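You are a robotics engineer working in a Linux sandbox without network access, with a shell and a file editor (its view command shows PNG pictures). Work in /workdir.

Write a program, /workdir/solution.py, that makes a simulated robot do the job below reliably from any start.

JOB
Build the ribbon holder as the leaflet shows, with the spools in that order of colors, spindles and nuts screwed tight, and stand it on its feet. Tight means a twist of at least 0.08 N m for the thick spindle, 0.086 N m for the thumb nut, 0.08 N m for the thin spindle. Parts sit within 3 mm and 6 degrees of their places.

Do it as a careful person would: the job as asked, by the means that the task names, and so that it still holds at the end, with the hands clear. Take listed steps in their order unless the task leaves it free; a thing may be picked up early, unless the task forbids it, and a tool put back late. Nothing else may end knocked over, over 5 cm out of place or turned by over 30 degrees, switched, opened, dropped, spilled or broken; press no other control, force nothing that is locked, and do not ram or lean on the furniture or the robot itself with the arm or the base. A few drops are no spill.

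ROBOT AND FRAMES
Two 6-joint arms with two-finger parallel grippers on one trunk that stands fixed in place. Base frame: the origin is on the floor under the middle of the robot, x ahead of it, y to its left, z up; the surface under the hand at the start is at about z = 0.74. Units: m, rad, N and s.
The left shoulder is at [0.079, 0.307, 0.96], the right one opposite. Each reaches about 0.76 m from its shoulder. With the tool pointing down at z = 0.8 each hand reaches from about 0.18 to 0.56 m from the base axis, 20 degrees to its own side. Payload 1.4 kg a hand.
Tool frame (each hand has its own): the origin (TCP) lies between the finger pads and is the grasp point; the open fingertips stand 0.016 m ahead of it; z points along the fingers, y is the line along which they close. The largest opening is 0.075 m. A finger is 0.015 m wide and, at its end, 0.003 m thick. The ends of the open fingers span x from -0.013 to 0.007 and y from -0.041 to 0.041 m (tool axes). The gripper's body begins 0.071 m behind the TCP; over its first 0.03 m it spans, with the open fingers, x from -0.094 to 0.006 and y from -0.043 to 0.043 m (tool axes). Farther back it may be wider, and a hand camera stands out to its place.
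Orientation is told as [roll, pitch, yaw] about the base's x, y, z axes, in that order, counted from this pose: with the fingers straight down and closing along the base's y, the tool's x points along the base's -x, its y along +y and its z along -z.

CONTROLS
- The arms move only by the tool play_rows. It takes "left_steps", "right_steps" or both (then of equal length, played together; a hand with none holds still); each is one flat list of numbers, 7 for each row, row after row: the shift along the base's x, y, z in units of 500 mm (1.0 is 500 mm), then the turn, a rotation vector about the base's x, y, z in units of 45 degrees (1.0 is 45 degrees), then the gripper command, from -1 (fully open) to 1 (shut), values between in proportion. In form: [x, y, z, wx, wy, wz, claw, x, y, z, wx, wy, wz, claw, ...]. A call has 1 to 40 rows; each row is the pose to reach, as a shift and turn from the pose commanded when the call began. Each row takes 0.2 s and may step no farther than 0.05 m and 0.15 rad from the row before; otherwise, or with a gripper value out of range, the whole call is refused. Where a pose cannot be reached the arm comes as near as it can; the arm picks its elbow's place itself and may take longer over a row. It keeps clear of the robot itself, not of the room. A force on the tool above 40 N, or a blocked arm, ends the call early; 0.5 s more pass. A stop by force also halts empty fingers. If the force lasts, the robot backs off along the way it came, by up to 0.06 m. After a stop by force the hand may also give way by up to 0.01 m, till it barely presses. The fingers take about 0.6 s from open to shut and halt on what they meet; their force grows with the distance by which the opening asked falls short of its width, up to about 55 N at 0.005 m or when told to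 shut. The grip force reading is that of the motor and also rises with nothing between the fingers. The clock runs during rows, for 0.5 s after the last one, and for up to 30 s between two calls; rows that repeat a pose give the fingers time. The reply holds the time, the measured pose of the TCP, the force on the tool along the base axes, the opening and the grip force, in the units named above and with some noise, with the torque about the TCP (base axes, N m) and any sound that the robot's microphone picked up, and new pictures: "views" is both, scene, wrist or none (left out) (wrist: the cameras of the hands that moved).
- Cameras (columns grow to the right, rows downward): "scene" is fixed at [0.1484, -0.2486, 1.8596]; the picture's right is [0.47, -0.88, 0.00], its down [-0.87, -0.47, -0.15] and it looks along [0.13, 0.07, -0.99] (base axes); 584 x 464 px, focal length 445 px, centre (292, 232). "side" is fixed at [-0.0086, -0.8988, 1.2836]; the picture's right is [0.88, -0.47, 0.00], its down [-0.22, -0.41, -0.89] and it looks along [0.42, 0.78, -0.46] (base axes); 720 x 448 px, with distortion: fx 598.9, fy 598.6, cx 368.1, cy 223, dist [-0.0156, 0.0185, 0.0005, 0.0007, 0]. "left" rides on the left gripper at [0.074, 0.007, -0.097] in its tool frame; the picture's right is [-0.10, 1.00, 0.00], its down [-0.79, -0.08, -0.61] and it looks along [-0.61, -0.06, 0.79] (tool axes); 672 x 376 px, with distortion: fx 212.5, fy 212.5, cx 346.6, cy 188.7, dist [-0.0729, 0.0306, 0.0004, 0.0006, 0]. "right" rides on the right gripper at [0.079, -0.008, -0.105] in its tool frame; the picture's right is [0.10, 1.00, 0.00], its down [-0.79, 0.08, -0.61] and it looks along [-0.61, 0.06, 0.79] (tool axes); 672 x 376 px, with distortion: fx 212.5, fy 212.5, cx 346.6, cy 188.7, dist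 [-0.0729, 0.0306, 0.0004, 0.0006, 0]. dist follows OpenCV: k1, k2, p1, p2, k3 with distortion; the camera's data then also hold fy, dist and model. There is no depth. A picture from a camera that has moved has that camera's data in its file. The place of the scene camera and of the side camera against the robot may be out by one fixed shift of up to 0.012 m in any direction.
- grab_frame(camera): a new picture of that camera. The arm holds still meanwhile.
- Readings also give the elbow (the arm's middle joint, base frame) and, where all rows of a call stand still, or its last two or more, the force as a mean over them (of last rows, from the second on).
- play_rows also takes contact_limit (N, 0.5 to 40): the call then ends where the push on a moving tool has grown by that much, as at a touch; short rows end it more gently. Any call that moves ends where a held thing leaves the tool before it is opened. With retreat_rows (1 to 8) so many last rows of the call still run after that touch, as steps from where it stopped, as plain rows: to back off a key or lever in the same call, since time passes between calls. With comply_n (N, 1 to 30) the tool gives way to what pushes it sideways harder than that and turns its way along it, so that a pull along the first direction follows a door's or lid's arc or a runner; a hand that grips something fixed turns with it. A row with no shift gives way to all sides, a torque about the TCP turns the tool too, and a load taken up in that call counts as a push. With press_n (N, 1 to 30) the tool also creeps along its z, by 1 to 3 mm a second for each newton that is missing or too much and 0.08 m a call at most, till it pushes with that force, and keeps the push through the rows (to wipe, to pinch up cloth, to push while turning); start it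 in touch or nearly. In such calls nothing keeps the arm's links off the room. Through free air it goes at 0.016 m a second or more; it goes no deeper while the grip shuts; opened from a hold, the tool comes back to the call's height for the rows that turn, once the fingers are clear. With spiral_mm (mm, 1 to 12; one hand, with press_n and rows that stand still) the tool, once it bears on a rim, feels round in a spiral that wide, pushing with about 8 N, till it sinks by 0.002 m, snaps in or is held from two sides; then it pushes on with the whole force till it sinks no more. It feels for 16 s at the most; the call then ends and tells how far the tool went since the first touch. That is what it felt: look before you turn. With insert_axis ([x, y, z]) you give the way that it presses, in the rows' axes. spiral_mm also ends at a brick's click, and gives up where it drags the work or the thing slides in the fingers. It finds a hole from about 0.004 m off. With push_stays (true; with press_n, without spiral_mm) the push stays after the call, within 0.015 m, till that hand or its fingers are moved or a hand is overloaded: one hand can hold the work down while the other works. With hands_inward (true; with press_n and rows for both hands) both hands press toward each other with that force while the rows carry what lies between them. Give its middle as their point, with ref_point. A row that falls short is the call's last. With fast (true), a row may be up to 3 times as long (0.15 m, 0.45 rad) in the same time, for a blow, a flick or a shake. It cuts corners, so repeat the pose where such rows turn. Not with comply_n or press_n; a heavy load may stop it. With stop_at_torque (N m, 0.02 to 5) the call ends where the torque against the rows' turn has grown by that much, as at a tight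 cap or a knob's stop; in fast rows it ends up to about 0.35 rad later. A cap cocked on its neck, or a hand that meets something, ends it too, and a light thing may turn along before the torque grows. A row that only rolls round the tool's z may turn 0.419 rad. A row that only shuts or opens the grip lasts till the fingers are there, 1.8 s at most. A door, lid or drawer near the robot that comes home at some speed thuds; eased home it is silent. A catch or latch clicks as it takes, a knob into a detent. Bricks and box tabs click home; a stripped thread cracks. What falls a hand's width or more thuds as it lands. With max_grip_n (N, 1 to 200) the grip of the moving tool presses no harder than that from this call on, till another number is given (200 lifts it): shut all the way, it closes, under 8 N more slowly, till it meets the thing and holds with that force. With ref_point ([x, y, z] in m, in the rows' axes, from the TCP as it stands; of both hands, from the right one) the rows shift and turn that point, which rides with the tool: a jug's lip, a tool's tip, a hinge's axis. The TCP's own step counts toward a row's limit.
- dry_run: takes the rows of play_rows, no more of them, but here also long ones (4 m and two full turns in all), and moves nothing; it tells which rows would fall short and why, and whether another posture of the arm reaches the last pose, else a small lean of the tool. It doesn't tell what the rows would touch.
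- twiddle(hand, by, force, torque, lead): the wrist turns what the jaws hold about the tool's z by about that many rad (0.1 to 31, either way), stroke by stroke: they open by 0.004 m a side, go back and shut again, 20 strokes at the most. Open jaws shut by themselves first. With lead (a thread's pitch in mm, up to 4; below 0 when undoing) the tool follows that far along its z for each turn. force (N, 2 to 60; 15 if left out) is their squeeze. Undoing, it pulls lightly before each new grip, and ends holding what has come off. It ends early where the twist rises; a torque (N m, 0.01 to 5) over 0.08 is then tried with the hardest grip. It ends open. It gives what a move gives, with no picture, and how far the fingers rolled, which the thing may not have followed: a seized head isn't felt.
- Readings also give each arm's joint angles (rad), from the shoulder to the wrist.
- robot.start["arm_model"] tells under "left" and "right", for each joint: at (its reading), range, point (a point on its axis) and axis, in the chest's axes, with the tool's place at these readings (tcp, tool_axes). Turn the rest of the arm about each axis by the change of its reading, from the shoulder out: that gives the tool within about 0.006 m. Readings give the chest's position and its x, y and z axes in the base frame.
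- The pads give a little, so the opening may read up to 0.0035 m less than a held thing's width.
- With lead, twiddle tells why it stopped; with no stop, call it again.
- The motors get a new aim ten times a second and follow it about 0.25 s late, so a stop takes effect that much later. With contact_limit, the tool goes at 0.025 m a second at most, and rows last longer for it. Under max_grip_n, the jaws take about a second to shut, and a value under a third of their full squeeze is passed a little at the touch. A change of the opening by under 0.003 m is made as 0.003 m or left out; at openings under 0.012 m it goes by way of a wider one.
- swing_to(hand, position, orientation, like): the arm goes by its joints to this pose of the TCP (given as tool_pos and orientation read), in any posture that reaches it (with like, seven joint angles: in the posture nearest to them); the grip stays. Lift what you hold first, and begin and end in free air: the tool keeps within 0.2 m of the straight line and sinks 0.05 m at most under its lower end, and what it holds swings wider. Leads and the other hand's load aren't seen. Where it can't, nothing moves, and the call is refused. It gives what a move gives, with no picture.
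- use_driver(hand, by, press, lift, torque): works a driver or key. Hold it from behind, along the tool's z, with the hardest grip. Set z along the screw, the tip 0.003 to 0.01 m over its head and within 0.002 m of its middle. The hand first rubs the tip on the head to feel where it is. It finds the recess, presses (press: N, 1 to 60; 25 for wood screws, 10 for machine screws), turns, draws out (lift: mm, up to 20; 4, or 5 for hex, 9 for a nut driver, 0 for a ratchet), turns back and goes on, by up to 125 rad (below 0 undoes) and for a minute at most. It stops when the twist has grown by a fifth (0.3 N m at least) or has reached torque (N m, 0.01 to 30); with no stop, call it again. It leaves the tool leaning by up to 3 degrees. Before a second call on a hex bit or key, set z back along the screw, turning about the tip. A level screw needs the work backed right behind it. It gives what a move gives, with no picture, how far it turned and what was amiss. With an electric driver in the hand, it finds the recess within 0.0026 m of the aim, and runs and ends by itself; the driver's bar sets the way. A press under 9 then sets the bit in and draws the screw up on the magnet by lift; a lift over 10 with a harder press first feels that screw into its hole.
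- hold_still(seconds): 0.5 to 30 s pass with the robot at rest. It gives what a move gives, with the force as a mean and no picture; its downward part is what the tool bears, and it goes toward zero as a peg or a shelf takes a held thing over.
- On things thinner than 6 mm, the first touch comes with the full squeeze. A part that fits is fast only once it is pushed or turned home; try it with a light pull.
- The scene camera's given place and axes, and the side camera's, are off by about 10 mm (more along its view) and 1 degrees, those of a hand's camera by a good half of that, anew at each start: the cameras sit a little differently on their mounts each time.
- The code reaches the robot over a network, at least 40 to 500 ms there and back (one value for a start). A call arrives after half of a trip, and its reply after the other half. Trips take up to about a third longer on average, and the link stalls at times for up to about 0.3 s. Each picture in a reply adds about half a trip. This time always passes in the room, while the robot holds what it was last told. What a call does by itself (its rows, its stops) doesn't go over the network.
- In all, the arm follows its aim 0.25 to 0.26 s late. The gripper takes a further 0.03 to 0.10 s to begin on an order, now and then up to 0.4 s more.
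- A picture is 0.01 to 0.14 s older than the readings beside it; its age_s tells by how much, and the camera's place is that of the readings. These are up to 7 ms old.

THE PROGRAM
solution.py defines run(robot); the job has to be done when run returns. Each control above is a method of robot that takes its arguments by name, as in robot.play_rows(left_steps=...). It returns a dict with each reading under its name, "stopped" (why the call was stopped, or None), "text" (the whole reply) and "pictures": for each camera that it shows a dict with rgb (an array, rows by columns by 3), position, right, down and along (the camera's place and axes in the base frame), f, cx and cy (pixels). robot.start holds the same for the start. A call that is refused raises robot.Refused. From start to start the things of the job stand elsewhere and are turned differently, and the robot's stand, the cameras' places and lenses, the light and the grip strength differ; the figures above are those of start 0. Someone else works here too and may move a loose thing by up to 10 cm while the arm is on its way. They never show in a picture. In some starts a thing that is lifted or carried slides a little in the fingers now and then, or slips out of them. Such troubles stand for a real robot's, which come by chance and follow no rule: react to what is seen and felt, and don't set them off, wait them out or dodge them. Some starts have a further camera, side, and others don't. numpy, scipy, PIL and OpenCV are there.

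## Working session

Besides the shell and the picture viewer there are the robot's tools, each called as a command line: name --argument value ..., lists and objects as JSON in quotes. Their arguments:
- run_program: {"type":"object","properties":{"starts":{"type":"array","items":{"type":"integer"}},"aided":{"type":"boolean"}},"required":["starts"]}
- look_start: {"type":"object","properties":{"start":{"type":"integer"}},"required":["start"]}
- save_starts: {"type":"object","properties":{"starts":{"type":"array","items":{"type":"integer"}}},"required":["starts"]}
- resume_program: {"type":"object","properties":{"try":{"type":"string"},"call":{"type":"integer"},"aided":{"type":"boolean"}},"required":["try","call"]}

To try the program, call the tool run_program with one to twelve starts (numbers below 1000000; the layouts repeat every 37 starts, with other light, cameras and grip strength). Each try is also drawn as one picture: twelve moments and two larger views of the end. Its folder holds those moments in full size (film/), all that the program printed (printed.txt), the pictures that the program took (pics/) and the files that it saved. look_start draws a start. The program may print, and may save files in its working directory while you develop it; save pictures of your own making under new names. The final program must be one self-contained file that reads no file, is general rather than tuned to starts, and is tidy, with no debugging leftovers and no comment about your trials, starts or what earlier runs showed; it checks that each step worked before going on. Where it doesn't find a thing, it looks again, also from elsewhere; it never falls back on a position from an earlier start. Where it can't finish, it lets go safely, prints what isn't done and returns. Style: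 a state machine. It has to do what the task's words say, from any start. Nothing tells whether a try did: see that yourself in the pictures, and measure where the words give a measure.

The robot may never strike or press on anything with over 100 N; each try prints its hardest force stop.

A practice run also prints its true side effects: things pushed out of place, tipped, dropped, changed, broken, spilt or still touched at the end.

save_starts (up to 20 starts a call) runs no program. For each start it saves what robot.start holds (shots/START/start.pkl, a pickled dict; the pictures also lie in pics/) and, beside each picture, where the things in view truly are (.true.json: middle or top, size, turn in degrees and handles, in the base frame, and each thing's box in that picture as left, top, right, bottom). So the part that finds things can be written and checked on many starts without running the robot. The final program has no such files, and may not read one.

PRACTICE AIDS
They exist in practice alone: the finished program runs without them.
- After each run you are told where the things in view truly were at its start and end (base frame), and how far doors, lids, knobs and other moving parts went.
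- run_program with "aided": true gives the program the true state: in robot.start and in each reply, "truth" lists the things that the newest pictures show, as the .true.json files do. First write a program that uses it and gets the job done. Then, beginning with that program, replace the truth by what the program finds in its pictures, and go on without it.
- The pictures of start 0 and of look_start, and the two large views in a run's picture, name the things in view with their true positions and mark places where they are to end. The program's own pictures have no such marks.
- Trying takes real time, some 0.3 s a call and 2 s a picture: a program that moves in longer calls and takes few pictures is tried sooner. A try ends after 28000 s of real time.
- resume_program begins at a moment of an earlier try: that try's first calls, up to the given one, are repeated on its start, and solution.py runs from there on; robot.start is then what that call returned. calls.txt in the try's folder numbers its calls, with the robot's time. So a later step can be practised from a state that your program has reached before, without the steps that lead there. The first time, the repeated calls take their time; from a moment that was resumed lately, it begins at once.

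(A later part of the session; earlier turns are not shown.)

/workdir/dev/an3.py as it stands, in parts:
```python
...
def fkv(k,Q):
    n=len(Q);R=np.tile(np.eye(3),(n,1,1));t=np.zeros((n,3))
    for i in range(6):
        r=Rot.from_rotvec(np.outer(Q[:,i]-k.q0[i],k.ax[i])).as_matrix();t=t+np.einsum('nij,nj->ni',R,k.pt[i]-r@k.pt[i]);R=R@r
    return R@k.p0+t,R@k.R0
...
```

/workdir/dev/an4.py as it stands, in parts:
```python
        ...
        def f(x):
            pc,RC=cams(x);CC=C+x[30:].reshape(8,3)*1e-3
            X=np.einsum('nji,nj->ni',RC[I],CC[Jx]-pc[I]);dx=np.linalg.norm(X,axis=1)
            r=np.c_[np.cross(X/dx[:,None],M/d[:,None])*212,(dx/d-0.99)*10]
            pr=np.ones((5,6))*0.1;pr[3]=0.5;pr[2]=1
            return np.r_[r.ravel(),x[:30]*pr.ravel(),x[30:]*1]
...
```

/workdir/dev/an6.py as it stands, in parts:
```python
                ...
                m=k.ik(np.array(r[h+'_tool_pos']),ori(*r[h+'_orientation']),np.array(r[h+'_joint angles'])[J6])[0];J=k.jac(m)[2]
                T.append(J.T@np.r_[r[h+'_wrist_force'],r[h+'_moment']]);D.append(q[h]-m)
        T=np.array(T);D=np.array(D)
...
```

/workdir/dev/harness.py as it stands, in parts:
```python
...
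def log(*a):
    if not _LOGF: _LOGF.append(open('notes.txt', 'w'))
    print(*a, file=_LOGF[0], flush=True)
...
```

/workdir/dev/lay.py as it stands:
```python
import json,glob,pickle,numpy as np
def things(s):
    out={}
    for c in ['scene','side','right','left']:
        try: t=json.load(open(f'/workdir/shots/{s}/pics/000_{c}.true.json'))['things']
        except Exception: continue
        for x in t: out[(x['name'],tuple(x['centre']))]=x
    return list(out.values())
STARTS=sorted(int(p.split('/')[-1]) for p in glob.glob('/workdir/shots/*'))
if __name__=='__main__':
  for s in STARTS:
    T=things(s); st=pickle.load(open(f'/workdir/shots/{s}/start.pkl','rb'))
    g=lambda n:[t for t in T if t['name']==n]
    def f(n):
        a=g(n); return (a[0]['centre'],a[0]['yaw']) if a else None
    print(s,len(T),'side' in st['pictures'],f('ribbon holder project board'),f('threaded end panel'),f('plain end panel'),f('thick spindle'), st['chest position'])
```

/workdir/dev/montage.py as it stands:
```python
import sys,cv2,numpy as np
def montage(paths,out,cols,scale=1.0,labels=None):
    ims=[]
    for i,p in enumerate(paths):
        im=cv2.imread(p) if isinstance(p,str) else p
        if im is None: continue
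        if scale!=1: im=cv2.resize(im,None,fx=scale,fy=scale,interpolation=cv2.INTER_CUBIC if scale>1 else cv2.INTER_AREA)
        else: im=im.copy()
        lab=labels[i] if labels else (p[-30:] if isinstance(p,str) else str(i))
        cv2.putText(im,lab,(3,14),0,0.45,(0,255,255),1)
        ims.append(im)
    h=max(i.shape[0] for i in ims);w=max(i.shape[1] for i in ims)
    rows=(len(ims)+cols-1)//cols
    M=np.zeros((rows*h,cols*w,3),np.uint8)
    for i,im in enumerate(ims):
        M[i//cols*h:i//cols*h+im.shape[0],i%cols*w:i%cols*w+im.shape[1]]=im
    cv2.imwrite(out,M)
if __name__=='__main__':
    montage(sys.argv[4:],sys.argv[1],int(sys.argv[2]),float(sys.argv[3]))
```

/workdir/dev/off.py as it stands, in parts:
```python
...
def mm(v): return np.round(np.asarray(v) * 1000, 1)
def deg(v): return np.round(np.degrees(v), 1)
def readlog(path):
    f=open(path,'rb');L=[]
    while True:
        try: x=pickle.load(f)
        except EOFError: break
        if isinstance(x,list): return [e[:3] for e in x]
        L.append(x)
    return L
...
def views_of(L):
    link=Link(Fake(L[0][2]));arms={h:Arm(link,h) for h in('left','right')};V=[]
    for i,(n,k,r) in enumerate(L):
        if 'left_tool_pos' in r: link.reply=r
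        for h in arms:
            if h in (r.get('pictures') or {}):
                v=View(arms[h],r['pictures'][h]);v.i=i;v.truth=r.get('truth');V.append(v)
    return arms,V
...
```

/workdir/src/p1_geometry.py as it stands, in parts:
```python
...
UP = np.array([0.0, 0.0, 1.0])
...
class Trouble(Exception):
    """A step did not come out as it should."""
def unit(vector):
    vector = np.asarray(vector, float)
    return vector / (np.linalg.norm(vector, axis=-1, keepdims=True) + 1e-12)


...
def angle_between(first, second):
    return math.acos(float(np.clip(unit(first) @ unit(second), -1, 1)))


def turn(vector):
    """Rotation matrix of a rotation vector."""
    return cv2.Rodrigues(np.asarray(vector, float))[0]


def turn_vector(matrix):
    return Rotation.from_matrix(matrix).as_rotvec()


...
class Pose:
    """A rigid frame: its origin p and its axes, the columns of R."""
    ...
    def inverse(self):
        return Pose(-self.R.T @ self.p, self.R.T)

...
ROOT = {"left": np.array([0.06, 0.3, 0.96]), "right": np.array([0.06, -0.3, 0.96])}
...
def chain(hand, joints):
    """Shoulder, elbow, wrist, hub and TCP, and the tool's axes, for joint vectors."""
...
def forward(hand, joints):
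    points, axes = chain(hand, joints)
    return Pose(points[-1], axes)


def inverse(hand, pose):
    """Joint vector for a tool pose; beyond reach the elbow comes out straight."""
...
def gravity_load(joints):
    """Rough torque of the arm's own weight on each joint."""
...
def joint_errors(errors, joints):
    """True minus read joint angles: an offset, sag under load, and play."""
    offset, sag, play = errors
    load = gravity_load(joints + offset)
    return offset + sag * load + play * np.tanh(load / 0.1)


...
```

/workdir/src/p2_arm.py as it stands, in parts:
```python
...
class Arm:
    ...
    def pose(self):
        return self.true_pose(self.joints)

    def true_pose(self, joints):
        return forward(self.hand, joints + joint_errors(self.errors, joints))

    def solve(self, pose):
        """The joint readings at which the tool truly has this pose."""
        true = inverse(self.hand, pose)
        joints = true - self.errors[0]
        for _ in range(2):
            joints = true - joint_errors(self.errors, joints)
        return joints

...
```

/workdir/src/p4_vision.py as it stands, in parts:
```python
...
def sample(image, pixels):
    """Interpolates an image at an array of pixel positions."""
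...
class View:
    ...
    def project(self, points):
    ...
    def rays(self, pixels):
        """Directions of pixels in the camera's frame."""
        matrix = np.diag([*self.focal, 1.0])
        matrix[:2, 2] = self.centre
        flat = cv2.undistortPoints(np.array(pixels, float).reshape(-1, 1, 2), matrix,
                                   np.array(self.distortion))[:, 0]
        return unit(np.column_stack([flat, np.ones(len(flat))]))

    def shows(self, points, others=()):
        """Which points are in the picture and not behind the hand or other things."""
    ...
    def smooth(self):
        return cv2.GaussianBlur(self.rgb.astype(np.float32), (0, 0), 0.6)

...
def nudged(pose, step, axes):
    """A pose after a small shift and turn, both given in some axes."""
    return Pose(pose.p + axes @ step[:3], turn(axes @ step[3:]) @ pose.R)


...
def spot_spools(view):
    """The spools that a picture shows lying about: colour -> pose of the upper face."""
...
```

View /tmp/m.png

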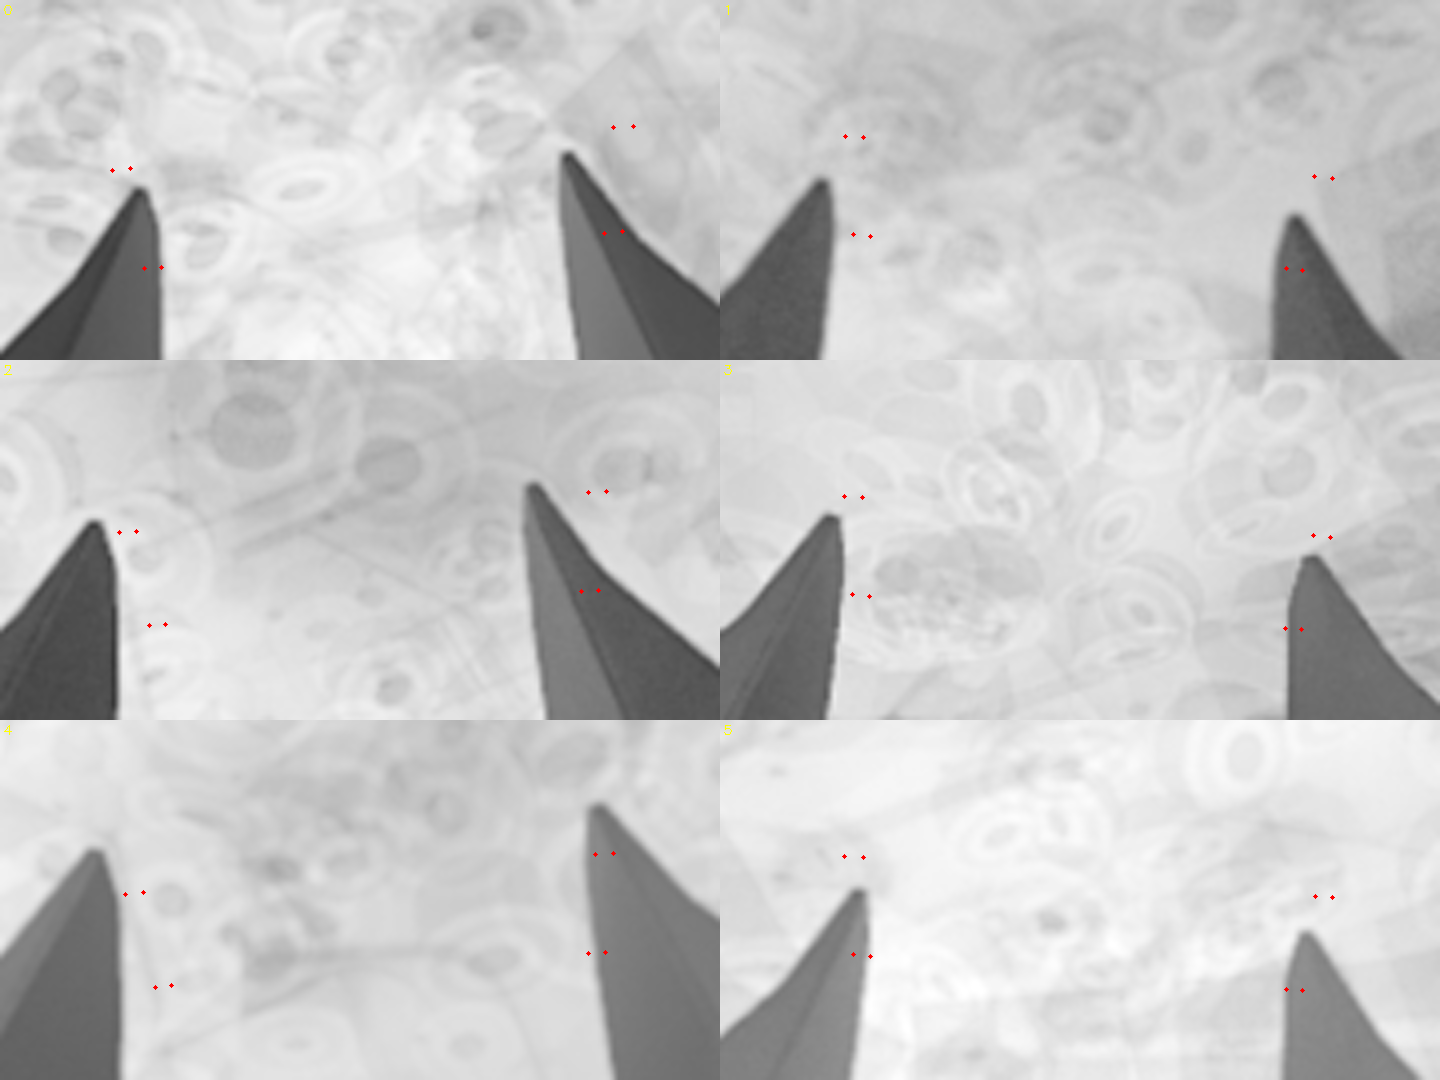

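```bash
cd /workdir/src && cat > p5_calibration.py <<'E'

# ---------------------------------------------------------------------------
# Calibration of the arms and their cameras
# ---------------------------------------------------------------------------

FINGERTIPS = np.array([(0.005, -0.0385, 0.015), (0.005, 0.0385, 0.015)])
# Expected size of an arm's unknowns: joint offsets, sag, play, camera shift and turn.
DOUBTS = np.array([[0.04] * 6, [0, 0.003, 0.003, 0.006, 0.006, 0], [0, 0, 0, 0.006, 0.006, 0],
                   [0.01] * 3 + [0.012] * 3])


def fingertip_rays(views):
    """Directions of the open fingertips, which stay sharp in the mean of many pictures."""
    view, zoom, half = views[0], 4, 30
    mean = np.mean([np.log(v.rgb.mean(2, dtype=np.float32) + 10) for v in views], 0)
    tips = []
    for column, row in view.project(view.tool(FINGERTIPS)).round().astype(int):
        window = cv2.resize(mean[row - half:row + half, column - half:column + half], None,
                            fx=zoom, fy=zoom, interpolation=cv2.INTER_CUBIC)
        dark = window < (np.percentile(window, 3) + np.median(window)) / 2
        _, labels, stats, _ = cv2.connectedComponentsWithStats(dark.astype(np.uint8))
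        finger = labels == 1 + stats[1:, cv2.CC_STAT_AREA].argmax()
        top = finger.any(1).argmax()
        middle = np.nonzero(finger[top:top + zoom])[1].mean()
        tips.append((np.array([middle, top - 0.5]) + 0.5) / zoom - 0.5 + (column - half, row - half))
    return view.rays(tips)


def gather_sightings(views):
    """Each spool's likeliest pose, and the sightings that agree with it."""
    poses, sightings = {}, []
    for name in SPOOLS:
        seen = [(view, view.camera @ view.spools[name]) for view in views if name in view.spools]
        if not seen:
            continue
        places = np.array([pose.p for _, pose in seen])
        ranges = np.array([np.linalg.norm(view.spools[name].p) for view, _ in seen])
        agree = np.linalg.norm(places[:, None] - places, axis=2) < 0.02 + 0.08 * ranges
        members = np.nonzero(agree[(agree @ ranges ** -2).argmax()])[0]
        poses[name] = seen[members[ranges[members].argmin()]][1]
        sightings += [(seen[i][0], name) for i in members]
    return poses, sightings


def calibrate(arms, views):
    """Adjusts arms, cameras and spools until all sightings agree.

    Returns the spools' poses and the median miss in pixels.
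    """
    poses, sightings = gather_sightings(views)
    names = list(poses)
    heights = np.array([BOARD + SPOOLS[name][1][4] for name in names])
    free = DOUBTS > 0
    size = int(free.sum())
    data = []
    for arm in arms:
        mine = [(view, name) for view, name in sightings if view.arm is arm]
        if len(mine) < 4:
            raise Trouble(f"the {arm.hand} camera sees too few spools")
        data.append((np.array([view.joints for view, _ in mine]),
                     np.array([names.index(name) for _, name in mine]),
                     np.array([view.spools[name].p for view, name in mine]),
                     fingertip_rays([view for view in views if view.arm is arm])))

    def unpack(x, index):
        values = np.zeros(DOUBTS.shape)
        values[free] = x[index * size:(index + 1) * size] * DOUBTS[free]
        return values[:3], nudged(arms[index].given_mount, values[3], np.eye(3))

    def misses(x):
        places = x[2 * size:].reshape(-1, 3) / 100
        rows = []
        for index, (joints, which, seen, tips) in enumerate(data):
            errors, mount = unpack(x, index)
            points, axes = chain(arms[index].hand, joints + joint_errors(errors, joints))
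            local = mount.inverse()(np.einsum("nji,nj->ni", axes, places[which] - points[-1]))
            ranges = np.linalg.norm(local, axis=1) / np.linalg.norm(seen, axis=1)
            rows.append(np.column_stack([400 * (unit(local) - unit(seen)), 20 * (ranges - 1)]))
            rows.append(np.pad(800 * (unit(mount.inverse()(FINGERTIPS)) - tips), ((0, 0), (0, 1))))
        rows.append(np.pad((places[:, 2] - heights)[:, None] / 0.0005, ((0, 0), (0, 3))))
        return np.vstack(rows)

    x = np.concatenate([np.zeros(2 * size)] + [100 * poses[name].p for name in names])
    prior = np.diag((np.arange(len(x)) < 2 * size) + 1e-4)
    for scale in (30, 15, 8, 4, 2, 2, 2, 2):
        miss = misses(x)
        slopes = np.array([(misses(x + 1e-4 * e) - miss).ravel() for e in np.eye(len(x))]) / 1e-4
        trust = np.repeat(1 / (1 + (miss ** 2).sum(1) / scale ** 2), 4)
        x = x - np.linalg.solve((slopes * trust) @ slopes.T + prior,
                                (slopes * trust) @ miss.ravel() + (prior > 1) @ x)
    for index, arm in enumerate(arms):
        arm.errors, arm.mount = unpack(x, index)
    for view in views:
        view.place()
    poses = gather_sightings(views)[0]
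    for name, place in zip(names, x[2 * size:].reshape(-1, 3) / 100):
        poses[name].p = place
    return poses, float(np.median(np.linalg.norm(misses(x)[:, :3], axis=1))) / 2
E
cd ../dev; cat > /tmp/t.py <<'E'
sys_path=__import__('sys').path.insert(0,'/workdir/dev')
from off import *
import lay
names=['red','yellow','green','pink','orange','teal','blue','purple']
cache=pickle.load(open('/tmp/sp.pkl','rb')) if os.path.exists('/tmp/sp.pkl') else {}
for s in (0,5,7,21):
    L=readlog(f'/workdir/runs/004_start{s}/log.pkl');T=[t for t in lay.things(s) if 'spool' in t['name']];C=np.array([t['centre'] for t in T])
    for sel in (slice(2,None),slice(2,None,3),slice(3,None,3),slice(4,None,5)):
        arms,V=views_of(L)
        for i,v in enumerate(V):
            if (s,i) not in cache: cache[s,i]={n:((v.camera.inverse()@p).p,(v.camera.inverse()@p).R) for n,p in spot_spools(v).items()}
            v.spools={n:Pose(*p) for n,p in cache[s,i].items()}
        t0=time.time();P,med=calibrate(list(arms.values()),V[sel])
        E=np.array([P[n]([0,0,-SPOOLS[n][1][4]/2])-C[i] for i,n in enumerate(names)])
        print(s,len(V[sel]),'med %.2f t %.1f'%(med,time.time()-t0),'err mean',mm(E.mean(0)),'sd',mm(E.std(0)),'tilts',[int(deg(angle_between(P[n].axis,UP))) for n in names])
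        for a in arms.values():
            q=np.array([0.5*(1 if a.hand=='right' else -1),0.8,1.2,1.14,0,0]);A=a.true_pose(q);B=forward(a.hand,q)
            print('    ',a.hand[0],deg(a.errors[0]),deg(a.errors[1][1:5]*10),deg(a.errors[2][3:5]),mm(a.mount.p-a.given_mount.p),deg(turn_vector(a.mount.R@a.given_mount.R.T)),'tcp',mm(A.p-B.p),deg(turn_vector(A.R@B.R.T)))
pickle.dump(cache,open('/tmp/sp.pkl','wb'))
E
time python3 /tmp/t.py
```

```text
0 80 med 0.68 t 1.2 err mean [-7.3 -2.8  0.3] sd [1.4 1.  1.2] tilts [0, 1, 1, 1, 24, 1, 1, 1]
     l [-0.4 -0.5  1.1 -0.  -0.  -0.2] [ 0.4 -0.3  4.5 -0.7] [-0.1  0.2] [ 13.    6.6 -21.8] [-0.1  0.1  0.7] tcp [-5.2 -0.6 -2.4] [ 0.4  0.6 -0.2]
     r [-0.7 -0.2  0.8  1.6 -1.5 -3.2] [ 0.3 -0.7  3.3 -2.1] [0.1 0.3] [5.  3.9 1.9] [-0.3 -0.2 -0. ] tcp [-5.9 -7.2 -0.9] [0.4 2.5 2.4]
0 27 med 0.54 t 0.5 err mean [-8.6  0.6  0.4] sd [1.  0.8 0.7] tilts [0, 1, 1, 1, 20, 1, 1, 1]
     l [-0.1 -1.5  1.1 -0.1 -0.1  0.3] [0.7 0.9 5.6 0.1] [-0.1  0.4] [ 12.9   5.7 -19.5] [-0.1 -0.   0.2] tcp [-5.6  2.4 -0.9] [ 0.4  0.6 -0.4]
     r [-0.5 -0.7  0.3  1.3 -1.5 -3.3] [ 0.5  0.9  2.4 -1.5] [0.  0.3] [2.8 3.8 4.4] [-0.4  0.1 -0.1] tcp [-6.8 -5.7 -0.2] [0.5 2.3 2.8]
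0 27 med 0.61 t 0.5 err mean [-8.4 -3.5  0.5] sd [1.7 1.4 0.8] tilts [3, 0, 1, 1, 20, 2, 1, 1]
     l [-0.4 -0.7  1.1 -0.1  0.3  0.2] [ 0.6 -0.3  1.  -0.4] [0.  0.1] [ 13.8   5.9 -21.5] [-0.3 -0.   0.5] tcp [-5.5 -1.1 -3.1] [ 0.1  0.8 -0.6]
     r [-0.8 -0.7  0.9  1.8 -1.6 -3.1] [ 0.7 -1.   2.2 -0.1] [0.2 0.2] [4.8 3.1 2.2] [-0.3 -0.2 -0.2] tcp [-6.7 -7.9 -0.6] [0.4 2.7 2.2]
0 16 med 0.32 t 0.4 err mean [-7.   2.7  0.4] sd [1.8 1.9 0.6] tilts [0, 0, 1, 4, 24, 0, 1, 0]
     l [ 0.3 -2.1  2.  -0.1  0.   0.4] [ 1.  -0.1  3.6 -0.2] [-0.1  0.1] [ 12.9   4.7 -20.9] [-0.2  0.4 -0.3] tcp [-5.3  5.4  0.5] [ 0.3  0.6 -0.1]
     r [-0.5  1.2  1.3  1.4 -1.8 -4.4] [-0.2 -3.5  3.3 -0.2] [0.1 0.2] [6.2 6.4 0.1] [-0.1 -0.2  0.1] tcp [-3.3 -3.9 -4. ] [0.8 2.4 3.9]
5 80 med 0.70 t 1.1 err mean [-13.1   5.    0.5] sd [0.5 0.9 0.9] tilts [1, 0, 1, 0, 18, 0, 0, 1]
     l [ 0.1 -0.4  1.1  2.5 -1.2 -0.9] [ 0.3 -1.2  4.6  0.5] [0.1 0.2] [  2.6   6.2 -11.5] [-0.8 -0.4 -0.6] tcp [-9.2  9.3  0.9] [2.5 1.9 1. ]
     r [ 0.9 -0.   1.9  1.   1.2  0.7] [ 0.2 -1.9  2.7 -0. ] [ 0. -0.] [-0.2  0.9  1.9] [-0.7  0.2 -0.3] tcp [-10.1  -1.9  -4.3] [-2.2  1.4  0.2]
5 27 med 0.56 t 0.6 err mean [-12.3   2.7   0.4] sd [1.  0.9 0.8] tilts [1, 1, 1, 1, 20, 0, 0, 0]
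     l [-0.4  0.   0.6  2.3 -1.3 -1.4] [ 0.1 -0.4  0.8 -0.4] [0.2 0.2] [  3.3   7.6 -13. ] [-0.7 -0.5 -0.3] tcp [-9.9  5.3 -0.2] [2.5 1.6 1. ]
     r [ 0.7 -1.1  3.5  0.9  1.2  0.7] [ 0.9 -3.5  4.1  0.3] [-0.3 -0.1] [ 0.8 -0.4  0.1] [-0.9  0.2 -0.3] tcp [-12.6  -4.6  -4.3] [-2.4  1.8 -0. ]
5 27 med 0.60 t 0.5 err mean [-15.2   2.4   0.4] sd [0.9 0.5 0.7] tilts [1, 2, 1, 0, 18, 1, 1, 1]
     l [-0.2 -1.4  0.7  2.5 -1.2 -1. ] [1.4 0.2 3.3 0.3] [0.2 0.3] [ 1.5  6.8 -9.8] [-0.6 -0.3 -0.7] tcp [-12.    8.   -1.3] [2.6 2.3 0.7]
     r [ 0.8 -0.3  0.3  1.7  1.1  1.3] [ 0.3  1.5  0.6 -0.2] [-0.2  0.3] [-1.6  0.6  3.8] [-0.7  0.2 -0.7] tcp [-12.8  -3.   -2.3] [-2.4  1.9 -0.5]
5 16 med 0.50 t 0.4 err mean [-10.6   4.2   0.4] sd [0.3 0.9 0.5] tilts [0, 0, 1, 1, 22, 1, 1, 0]
     l [ 0.3 -0.8  1.   2.5 -1.1 -0.6] [-0.2 -0.6  7.9  0.4] [0.2 0.2] [-0.1  6.2 -9. ] [-0.8 -0.  -0.5] tcp [-7.9  9.5  6.9] [1.9 1.2 0.8]
     r [ 1.  -0.1  0.9  0.8  1.9  0.7] [ 0.3  0.4 -1.9  0.3] [-0.2  0.1] [-1.2  1.   0.9] [-1.   0.7 -0.3] tcp [-9.8 -2.8 -4.8] [-2.8  1.1  0.4]
7 80 med 0.70 t 1.0 err mean [-8.7  3.6  0.1] sd [0.6 0.7 1.4] tilts [1, 1, 0, 1, 1, 0, 14, 1]
     l [ 0.1 -0.3  2.   0.9 -0.4  2.4] [ 0.3 -2.8  4.3 -1.5] [0.2 0.1] [-10.5   2.7   1.5] [-0.4 -0.7  0.2] tcp [-4.   6.3 -1.5] [ 1.   1.1 -2.3]
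     r [ 0.4  1.2  0.4  0.8  0.1 -3.3] [-0.2 -1.6  3.6 -1. ] [0.1 0.1] [ 7.4 -0.  -3.9] [ 0.  -0.2 -0.7] tcp [-2.6 -1.3 -5. ] [-0.7  1.2  3.7]
7 27 med 0.54 t 0.5 err mean [-5.7  3.   0.5] sd [1.3 1.1 1.1] tilts [0, 0, 1, 1, 1, 0, 15, 1]
     l [-0.   0.4  2.2  1.  -0.4  2.1] [-0.3 -4.3  5.5 -1.1] [ 0.2 -0. ] [-10.    4.5  -0.1] [-0.2 -0.7  0.5] tcp [-2.4  4.1 -0.1] [ 0.8  0.7 -2.2]
     r [ 0.3  1.7 -0.5  0.9  0.4 -3.6] [-0.6 -0.4  2.8  0.6] [0.2 0.1] [ 8.3 -1.4 -5.1] [-0.2 -0.3 -0.7] tcp [-0.7 -2.3 -4. ] [-0.9  0.8  3.9]
7 27 med 0.61 t 0.5 err mean [-8.5  2.4  0.5] sd [0.8 0.5 1.2] tilts [1, 1, 4, 1, 1, 0, 14, 0]
     l [-0.1  0.1  1.3  1.  -0.5  2.6] [ 0.3 -2.1  3.2  0.6] [0.2 0.1] [-9.3  1.   0.4] [-0.5 -0.9 -0.3] tcp [-4.1  5.3 -2.9] [ 1.2  1.2 -2.7]
     r [ 0.4  1.3  0.3  0.8  0.3 -3.2] [-0.5 -0.5  1.4  0.4] [0.1 0.4] [ 7.4  0.  -4. ] [-0.  -0.3 -0.6] tcp [-4.  -2.7 -4.6] [-1.   1.2  3.6]
7 16 med 0.42 t 0.4 err mean [-8.6 -0.6  0.6] sd [0.6 0.2 1.1] tilts [0, 1, 0, 0, 0, 0, 14, 1]
     l [-0.9 -2.   0.9  0.1 -0.8  2.3] [0.7 1.9 2.8 0.3] [0.2 0.4] [-13.2   0.7   4.6] [-0.7 -0.2 -0.3] tcp [-8.   1.5  2.3] [ 1.   0.3 -3.2]
     r [ 0.3 -0.5  0.8  0.7  0.2 -3.3] [ 0.9 -0.6  3.8  0.1] [0.  0.2] [ 7.9 -0.1 -3.4] [-0.  -0.6 -0.7] tcp [-4.8 -3.6 -4.2] [-0.9  1.3  3.7]
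21 80 med 0.68 t 1.6 err mean [-6.7 14.7  0.5] sd [4.5 4.2 1. ] tilts [0, 0, 2, 0, 4, 0, 15, 1]
     l [ 1.3 -0.6  1.1  1.  -1.7  0.6] [ 0.5 -1.4  5.5 -1.5] [0.1 0.2] [-0.4  1.3 -4.2] [0.6 0.  0.4] tcp [ 1.7 16.  -0.1] [2.1 0.4 0.7]
     r [ 2.1 -0.8  1.2 -4.2 -0.4 -2.4] [ 0.5 -1.5  3.2 -1.2] [ 0.4 -0.1] [-3.3 -3.3  3. ] [0.4 0.3 0.5] tcp [ 5.6 20.2 -2.2] [ 2.1 -3.1  4.5]
21 27 med 0.70 t 0.7 err mean [-5.7 11.2  0.5] sd [3.2 2.9 0.8] tilts [0, 0, 2, 0, 0, 1, 15, 1]
     l [ 0.8 -1.3  0.9  0.5 -1.6  0.9] [ 0.4  0.5  2.1 -0.1] [0.2 0.2] [-1.8  0.7 -3.7] [0.5 0.5 0.3] tcp [ 0.  12.7  2.6] [ 1.7 -0.1 -0.1]
     r [ 2.  -1.   0.5 -3.5 -0.2 -1.9] [ 0.5 -0.1  0.7  0.1] [ 0.2 -0.1] [-2.5 -2.6  2.3] [0.6 0.2 0.3] tcp [ 4.  18.1 -0.5] [ 1.8 -2.8  3.9]
21 27 med 0.57 t 0.5 err mean [-7.8 18.1  0.5] sd [5.5 5.  1. ] tilts [1, 1, 0, 0, 3, 0, 15, 2]
     l [ 1.7 -1.2  1.3  1.  -1.8  1. ] [ 0.9 -1.   5.1 -0.2] [0.1 0.4] [-0.7  1.  -3.3] [ 0.7 -0.   0. ] tcp [ 2.  19.5  0.2] [2.2 0.5 0.7]
     r [ 2.3 -0.2  0.3 -3.8 -0.4 -2.3] [ 0.3 -0.9  4.3 -0.4] [-0.1  0.1] [-4.4 -3.7  4.6] [0.4 0.4 0.3] tcp [ 6.2 22.5 -2.4] [ 2.2 -3.2  4.6]
21 16 med 0.41 t 0.4 err mean [-1.3 11.5  0.7] sd [3.1 2.5 1. ] tilts [1, 0, 1, 2, 0, 0, 14, 0]
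     l [ 0.9  1.2 -2.2  1.5 -1.7  1.5] [ 0.   1.2 -0.5 -0.1] [0.2 0.1] [-1.4  0.3 -3.9] [ 0.6  0.5 -0.1] tcp [ 5.4 10.8 -1.6] [ 2.   0.2 -0.6]
     r [ 1.7 -1.  -0.  -3.4 -0.1 -2.2] [ 0.7  0.3  1.1 -0.1] [-0.1 -0.1] [-4.7 -3.8  5.7] [0.3 0.2 0.6] tcp [ 7.  16.6 -0.9] [ 1.7 -3.1  3.9]
real	3m5.222s
user	3m4.503s
sys	0m1.352s
```

```bash
cd /workdir/dev; cat > ba.py <<'E'
from off import *
import lay
names=['red','yellow','green','pink','orange','teal','blue','purple']
def load(path,key):
    cache=pickle.load(open('/tmp/sp.pkl','rb'))
    L=readlog(path);arms,V=views_of(L)
    for i,v in enumerate(V):
        if (key,i) not in cache: cache[key,i]={n:((v.camera.inverse()@p).p,(v.camera.inverse()@p).R) for n,p in spot_spools(v).items()}
        v.spools={n:Pose(*p) for n,p in cache[key,i].items()}
    pickle.dump(cache,open('/tmp/sp.pkl','wb'))
    prev={}
    for v in V:
        h=v.arm.hand;v.dir=np.sign(v.joints-prev.get(h,v.joints));prev[h]=v.joints
        r=L[v.i][2];v.wrench=np.r_[r[h+'_wrist_force'],r[h+'_moment']]
    return arms,V[2:]
def study(arms,V,C,variants,show=()):
    P,med=calibrate(list(arms.values()),V);_,S=gather_sightings(V);S=[(v,n) for v,n in S if np.linalg.norm(v.spools[n].p)<0.36]
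    C=C+[[0,0,SPOOLS[n][1][4]/2] for n in names]
    D={}
    for h,a in arms.items():
        m=[(v,n) for v,n in S if v.arm is a];Q=np.array([v.joints for v,n in m])
        pts,ax=chain(h,Q);J=np.stack([np.concatenate([(chain(h,Q+1e-5*e)[0][-1]-pts[-1])/1e-5,Rotation.from_matrix(chain(h,Q+1e-5*e)[1]@ax.transpose(0,2,1)).as_rotvec()/1e-5],1) for e in np.eye(6)],1)
        tau=np.einsum('nij,nj->ni',J,np.array([v.wrench for v,n in m]))
        D[h]=(Q,np.array([v.dir for v,n in m]),np.array([names.index(n) for v,n in m]),np.array([v.spools[n].p for v,n in m]),fingertip_rays([v for v in V if v.arm is a]),tau)
    SIG=dict(off=[.04]*6,mount=[.01]*3+[.012]*3,sag=[0,.003,.003,.006,.006,0],play=[0,0,0,.006,.006,0],dir=[.005]*6,tau=[.003]*6,scale=[.02]*6,base=[.01]*3+[.02]*3,link=[.004]*6,intr=[.01,.01,.01,.01,.01,0],com=[.1,.1,0,0,0,0],ecc=[.02]*6,ecc2=[.02]*6,h2=[.01]*6,h2b=[.01]*6)
    for use,fix in variants:
        use=use.split();k=len(use)
        def f(x):
            X=C+x[12*k:].reshape(8,3)*(0.0004 if fix else 0.02);out=[];pars={}
            for ih,(h,a) in enumerate(arms.items()):
                p={n:np.zeros(6) for n in SIG};p.update({n:x[6*k*ih+6*i:6*k*ih+6*i+6]*SIG[n] for i,n in enumerate(use)});pars[h]=p
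                Q,Dr,W,M,tips,tau=D[h];G=gravity_load(Q+p['off']);G[:,3:5]+=p['com'][:2];dq=Q-[0,.6,1.3,1,0,0]
                q=Q+p['off']+p['sag']*G+p['play']*np.tanh(G/0.1)+p['dir']*Dr+p['tau']*tau+p['scale']*dq+p['ecc']*np.sin(dq)+p['ecc2']*(np.cos(dq)-1)+p['h2']*np.sin(2*dq)+p['h2b']*(np.cos(2*dq)-1)
                pts,ax=chain(h,q);T=pts[-1]+sum(unit(pts[i+1]-pts[i])*p['link'][i] for i in range(3))+ax@p['link'][3:]
                Xb=(X[W]-ROOT[h]-p['base'][:3])@turn(p['base'][3:])+ROOT[h]
                mount=nudged(a.given_mount,p['mount'],np.eye(3));l=mount.inverse()(np.einsum('nji,nj->ni',ax,Xb-T))
                r2=(l[:,0]**2+l[:,1]**2)/l[:,2]**2;I=p['intr'];l=l*np.c_[1+I[0]+I[2]*r2,1+I[1]+I[2]*r2,np.ones(len(l))]+np.outer(l[:,2],[I[3],I[4],0])
                out.append(np.c_[400*(unit(l)-unit(M)),20*(np.linalg.norm(l,axis=1)/np.linalg.norm(M,axis=1)-1)])
                out.append(np.pad(800*(unit(mount.inverse()(FINGERTIPS))-tips),((0,0),(0,1))))
            out.append(np.pad((X[:,2]-C[:,2])[:,None]/0.0005,((0,0),(0,3))))
            f.pars=pars;f.X=X;return np.vstack(out)
        x=np.zeros(12*k+24)
        for sc in (30,10,4,2,2,2):
            r=f(x);J=np.array([(f(x+1e-4*e)-r).ravel() for e in np.eye(len(x))])/1e-4;w=np.repeat(1/(1+(r**2).sum(1)/sc**2),4)
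            x=x-np.linalg.solve((J*w)@J.T+np.eye(len(x)),(J*w)@r.ravel()+x)
        r=f(x);E=f.X-C
        print('  %-52s fix %d cost %6.1f med %.2f px'%(' '.join(use),fix,(4*np.log1p((r**2).sum(1)/4)).sum()+x@x,np.median(np.linalg.norm(r[:,:3],axis=1))*212/400),mm(E.mean(0)),mm(E.std(0)))
    for h in arms:
        for n in show: print('      ',h[0],n,mm(f.pars[h][n]))
    return f,r,D
def truthC(s): return np.array([t['centre'] for t in lay.things(s) if 'spool' in t['name']])
E
cat > /tmp/t.py <<'E'
sys_path=__import__('sys').path.insert(0,'/workdir/dev')
from ba import *
for s in (5,21):
    arms,V=load(f'/workdir/runs/004_start{s}/log.pkl',s);print(s)
    b='off mount sag play '
    study(arms,V,truthC(s),[(b,0),(b,1),(b+'dir',0),(b+'dir',1),(b+'dir tau',0),(b+'dir scale',0),(b+'dir base',1),(b+'dir link',0),(b+'dir intr',0),(b+'dir com',0),(b+'dir ecc ecc2',0),(b+'dir ecc ecc2',1),(b+'dir ecc ecc2 h2 h2b',1)],show=('dir','ecc','ecc2','h2','h2b'))
E
time python3 /tmp/t.py
```

```text
5
  off mount sag play                                   fix 0 cost  625.6 med 0.81 px [-13.1   4.2  -0.1] [1.5 0.9 0.6]
  off mount sag play                                   fix 1 cost 1358.9 med 1.28 px [-0.6  0.1 -0.1] [1.3 0.9 0.4]
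  off mount sag play dir                               fix 0 cost  389.0 med 0.40 px [-14.1   4.1  -0. ] [1.2 0.6 0.8]
  off mount sag play dir                               fix 1 cost 1153.9 med 1.00 px [-0.6  0.1 -0.1] [1.4 0.8 0.4]
  off mount sag play dir tau                           fix 0 cost  371.5 med 0.38 px [-14.1   4.1  -0. ] [1.2 0.7 0.8]
  off mount sag play dir scale                         fix 0 cost  376.9 med 0.39 px [-12.8   3.6  -0. ] [1.6 0.7 0.8]
  off mount sag play dir base                          fix 1 cost  424.9 med 0.40 px [-0.  0.  0.] [0.9 0.3 0.1]
  off mount sag play dir link                          fix 0 cost  352.0 med 0.40 px [-13.2   3.8  -0. ] [1.4 0.7 0.8]
  off mount sag play dir intr                          fix 0 cost  381.2 med 0.39 px [-14.1   4.1  -0. ] [1.2 0.6 0.8]
  off mount sag play dir com                           fix 0 cost  379.1 med 0.41 px [-13.7   4.1  -0. ] [1.2 0.6 0.8]
  off mount sag play dir ecc ecc2                      fix 0 cost  360.7 med 0.37 px [-13.    4.1  -0. ] [1.6 0.8 0.8]
  off mount sag play dir ecc ecc2                      fix 1 cost  835.6 med 0.79 px [-0.4  0.1 -0. ] [1.3 0.4 0.4]
  off mount sag play dir ecc ecc2 h2 h2b               fix 1 cost  813.8 med 0.78 px [-0.4  0.1 -0. ] [1.3 0.4 0.4]
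       l dir [-1.3 -1.3 -0.1 -1.  -0.6 -2.4]
       l ecc [-30.1 -20.3  -6.7 -10.9   5.4   5. ]
       l ecc2 [-8.8 -5.9  2.5 -0.1 -1.   3.1]
       l h2 [ -1.4 -15.4   2.2  -1.8  -0.6  -4.3]
       l h2b [ -3.7 -11.5  -3.3   2.2  -0.2   2.1]
       r dir [-1.9 -0.8 -1.4 -2.2 -0.8 -2.4]
       r ecc [-0.6  2.2 -9.9 -9.3  4.5 -0.6]
       r ecc2 [ 19.3   2.3 -11.4   1.3  -1.1   1.9]
       r h2 [ 7.  -1.5  5.7  2.7 -2.5 -1. ]
       r h2b [-8.5  3.5  1.3  1.6 -0.9 -1. ]
21
  off mount sag play                                   fix 0 cost  731.2 med 0.74 px [-6.5 14.8 -0. ] [4.9 4.2 0.5]
  off mount sag play                                   fix 1 cost 1157.8 med 1.12 px [-0.2  0.1  0. ] [0.9 0.8 0.2]
  off mount sag play dir                               fix 0 cost  547.1 med 0.50 px [-6.  14.3 -0. ] [4.5 3.8 0.4]
  off mount sag play dir                               fix 1 cost  975.6 med 0.89 px [-0.1  0.3  0. ] [0.9 0.7 0.2]
  off mount sag play dir tau                           fix 0 cost  532.0 med 0.49 px [-6.2 14.7 -0. ] [4.6 3.9 0.4]
  off mount sag play dir scale                         fix 0 cost  528.1 med 0.47 px [-5.8 14.4  0.1] [4.6 4.  0.6]
  off mount sag play dir base                          fix 1 cost  563.9 med 0.50 px [0. 0. 0.] [0.6 0.2 0.1]
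  off mount sag play dir link                          fix 0 cost  504.4 med 0.45 px [-4.8 13.7  0. ] [4.3 3.6 0.5]
  off mount sag play dir intr                          fix 0 cost  533.6 med 0.47 px [-6.6 14.9 -0. ] [4.6 3.9 0.5]
  off mount sag play dir com                           fix 0 cost  543.7 med 0.49 px [-5.8 14.4 -0. ] [4.5 3.8 0.4]
  off mount sag play dir ecc ecc2                      fix 0 cost  507.3 med 0.47 px [-6.6 14.9  0. ] [4.6 3.9 0.4]
  off mount sag play dir ecc ecc2                      fix 1 cost  807.2 med 0.73 px [0.  0.2 0. ] [1.  0.5 0.2]
  off mount sag play dir ecc ecc2 h2 h2b               fix 1 cost  791.5 med 0.68 px [0.  0.2 0. ] [1.  0.5 0.2]
       l dir [-2.3 -1.3  0.  -0.6 -2.3 -1.5]
       l ecc [-33.8 -16.5   4.6  -3.8  14.    2.8]
       l ecc2 [-8.6 -7.2  6.6 -1.4  2.9  6. ]
       l h2 [11.5 -0.2 -0.9 -0.   0.  -2.3]
       l h2b [ 0.1 -5.6  0.7 -1.   1.9 -2.5]
       r dir [-2.4 -0.1  0.2 -0.  -2.8 -2.3]
       r ecc [  4.3   6.4   0.5 -11.5   3.1   0.2]
       r ecc2 [-3.8 -2.2 -2.4  1.1 -2.8 -4.1]
       r h2 [ 0.2 -0.5 -9.9 -0.2  2.2  1.2]
       r h2b [-2.3 -0.3 -3.7  2.6 -2.6 -4. ]
real	0m24.622s
user	0m24.023s
sys	0m0.408s
```

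```bash
cd /workdir/dev; cat > /tmp/t.py <<'E'
sys_path=__import__('sys').path.insert(0,'/workdir/dev')
from ba import *
ims=[]
for s in (0,21):
    arms,V=load(f'/workdir/runs/004_start{s}/log.pkl',s);P,med=calibrate(list(arms.values()),V[::2])
    for v in V: v.place()
    W=V[::5];t0=time.time()
    x,y=np.meshgrid(np.arange(0.15,0.8,0.003),np.arange(-0.72,0.45,0.003),indexing='ij')
    def layer(z):
        pts=np.dstack([x,y,np.full_like(x,z)]);out=[]
        for v in W:
            c=np.log(sample(v.smooth(),v.project(pts))+8);ok=v.shows(pts.reshape(-1,3)).reshape(x.shape)&(np.linalg.norm(pts-v.camera.p,axis=2)<0.55)
            out.append(np.where(ok[...,None],c,np.nan))
        return np.array(out)
    A=layer(0.761);m=np.nanmedian(A,0);ims.append(np.nan_to_num(np.exp(m)-8).clip(0,255).astype(np.uint8)[::-1,::-1,::-1])
    w=np.nan_to_num(m[...,0]-m[...,2]);ims.append(cv2.cvtColor((w*130).clip(0,255).astype(np.uint8)[::-1,::-1],8))
    for zs in ((0.79,0.81,0.83),(0.83,0.845,0.86)):
        B=np.concatenate([layer(z) for z in zs]);w=np.nan_to_num(np.nanmean((B[...,0]-B[...,2]).clip(0,0.5),0));ims.append(cv2.cvtColor((w*500).clip(0,255).astype(np.uint8)[::-1,::-1],8))
    print(time.time()-t0,len(W))
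montage([np.ascontiguousarray(i) for i in ims],'/tmp/m.png',2,1.7)
E
python3 /tmp/t.py 2>&1 | grep -v -i warn
```

```text
  A=layer(0.761);m=np.nanmedian(A,0);ims.append(np.nan_to_num(np.exp(m)-8).clip(0,255).astype(np.uint8)[::-1,::-1,::-1])
  B=np.concatenate([layer(z) for z in zs]);w=np.nan_to_num(np.nanmean((B[...,0]-B[...,2]).clip(0,0.5),0));ims.append(cv2.cvtColor((w*500).clip(0,255).astype(np.uint8)[::-1,::-1],8))
9.28543758392334 16
9.15509557723999 16
```

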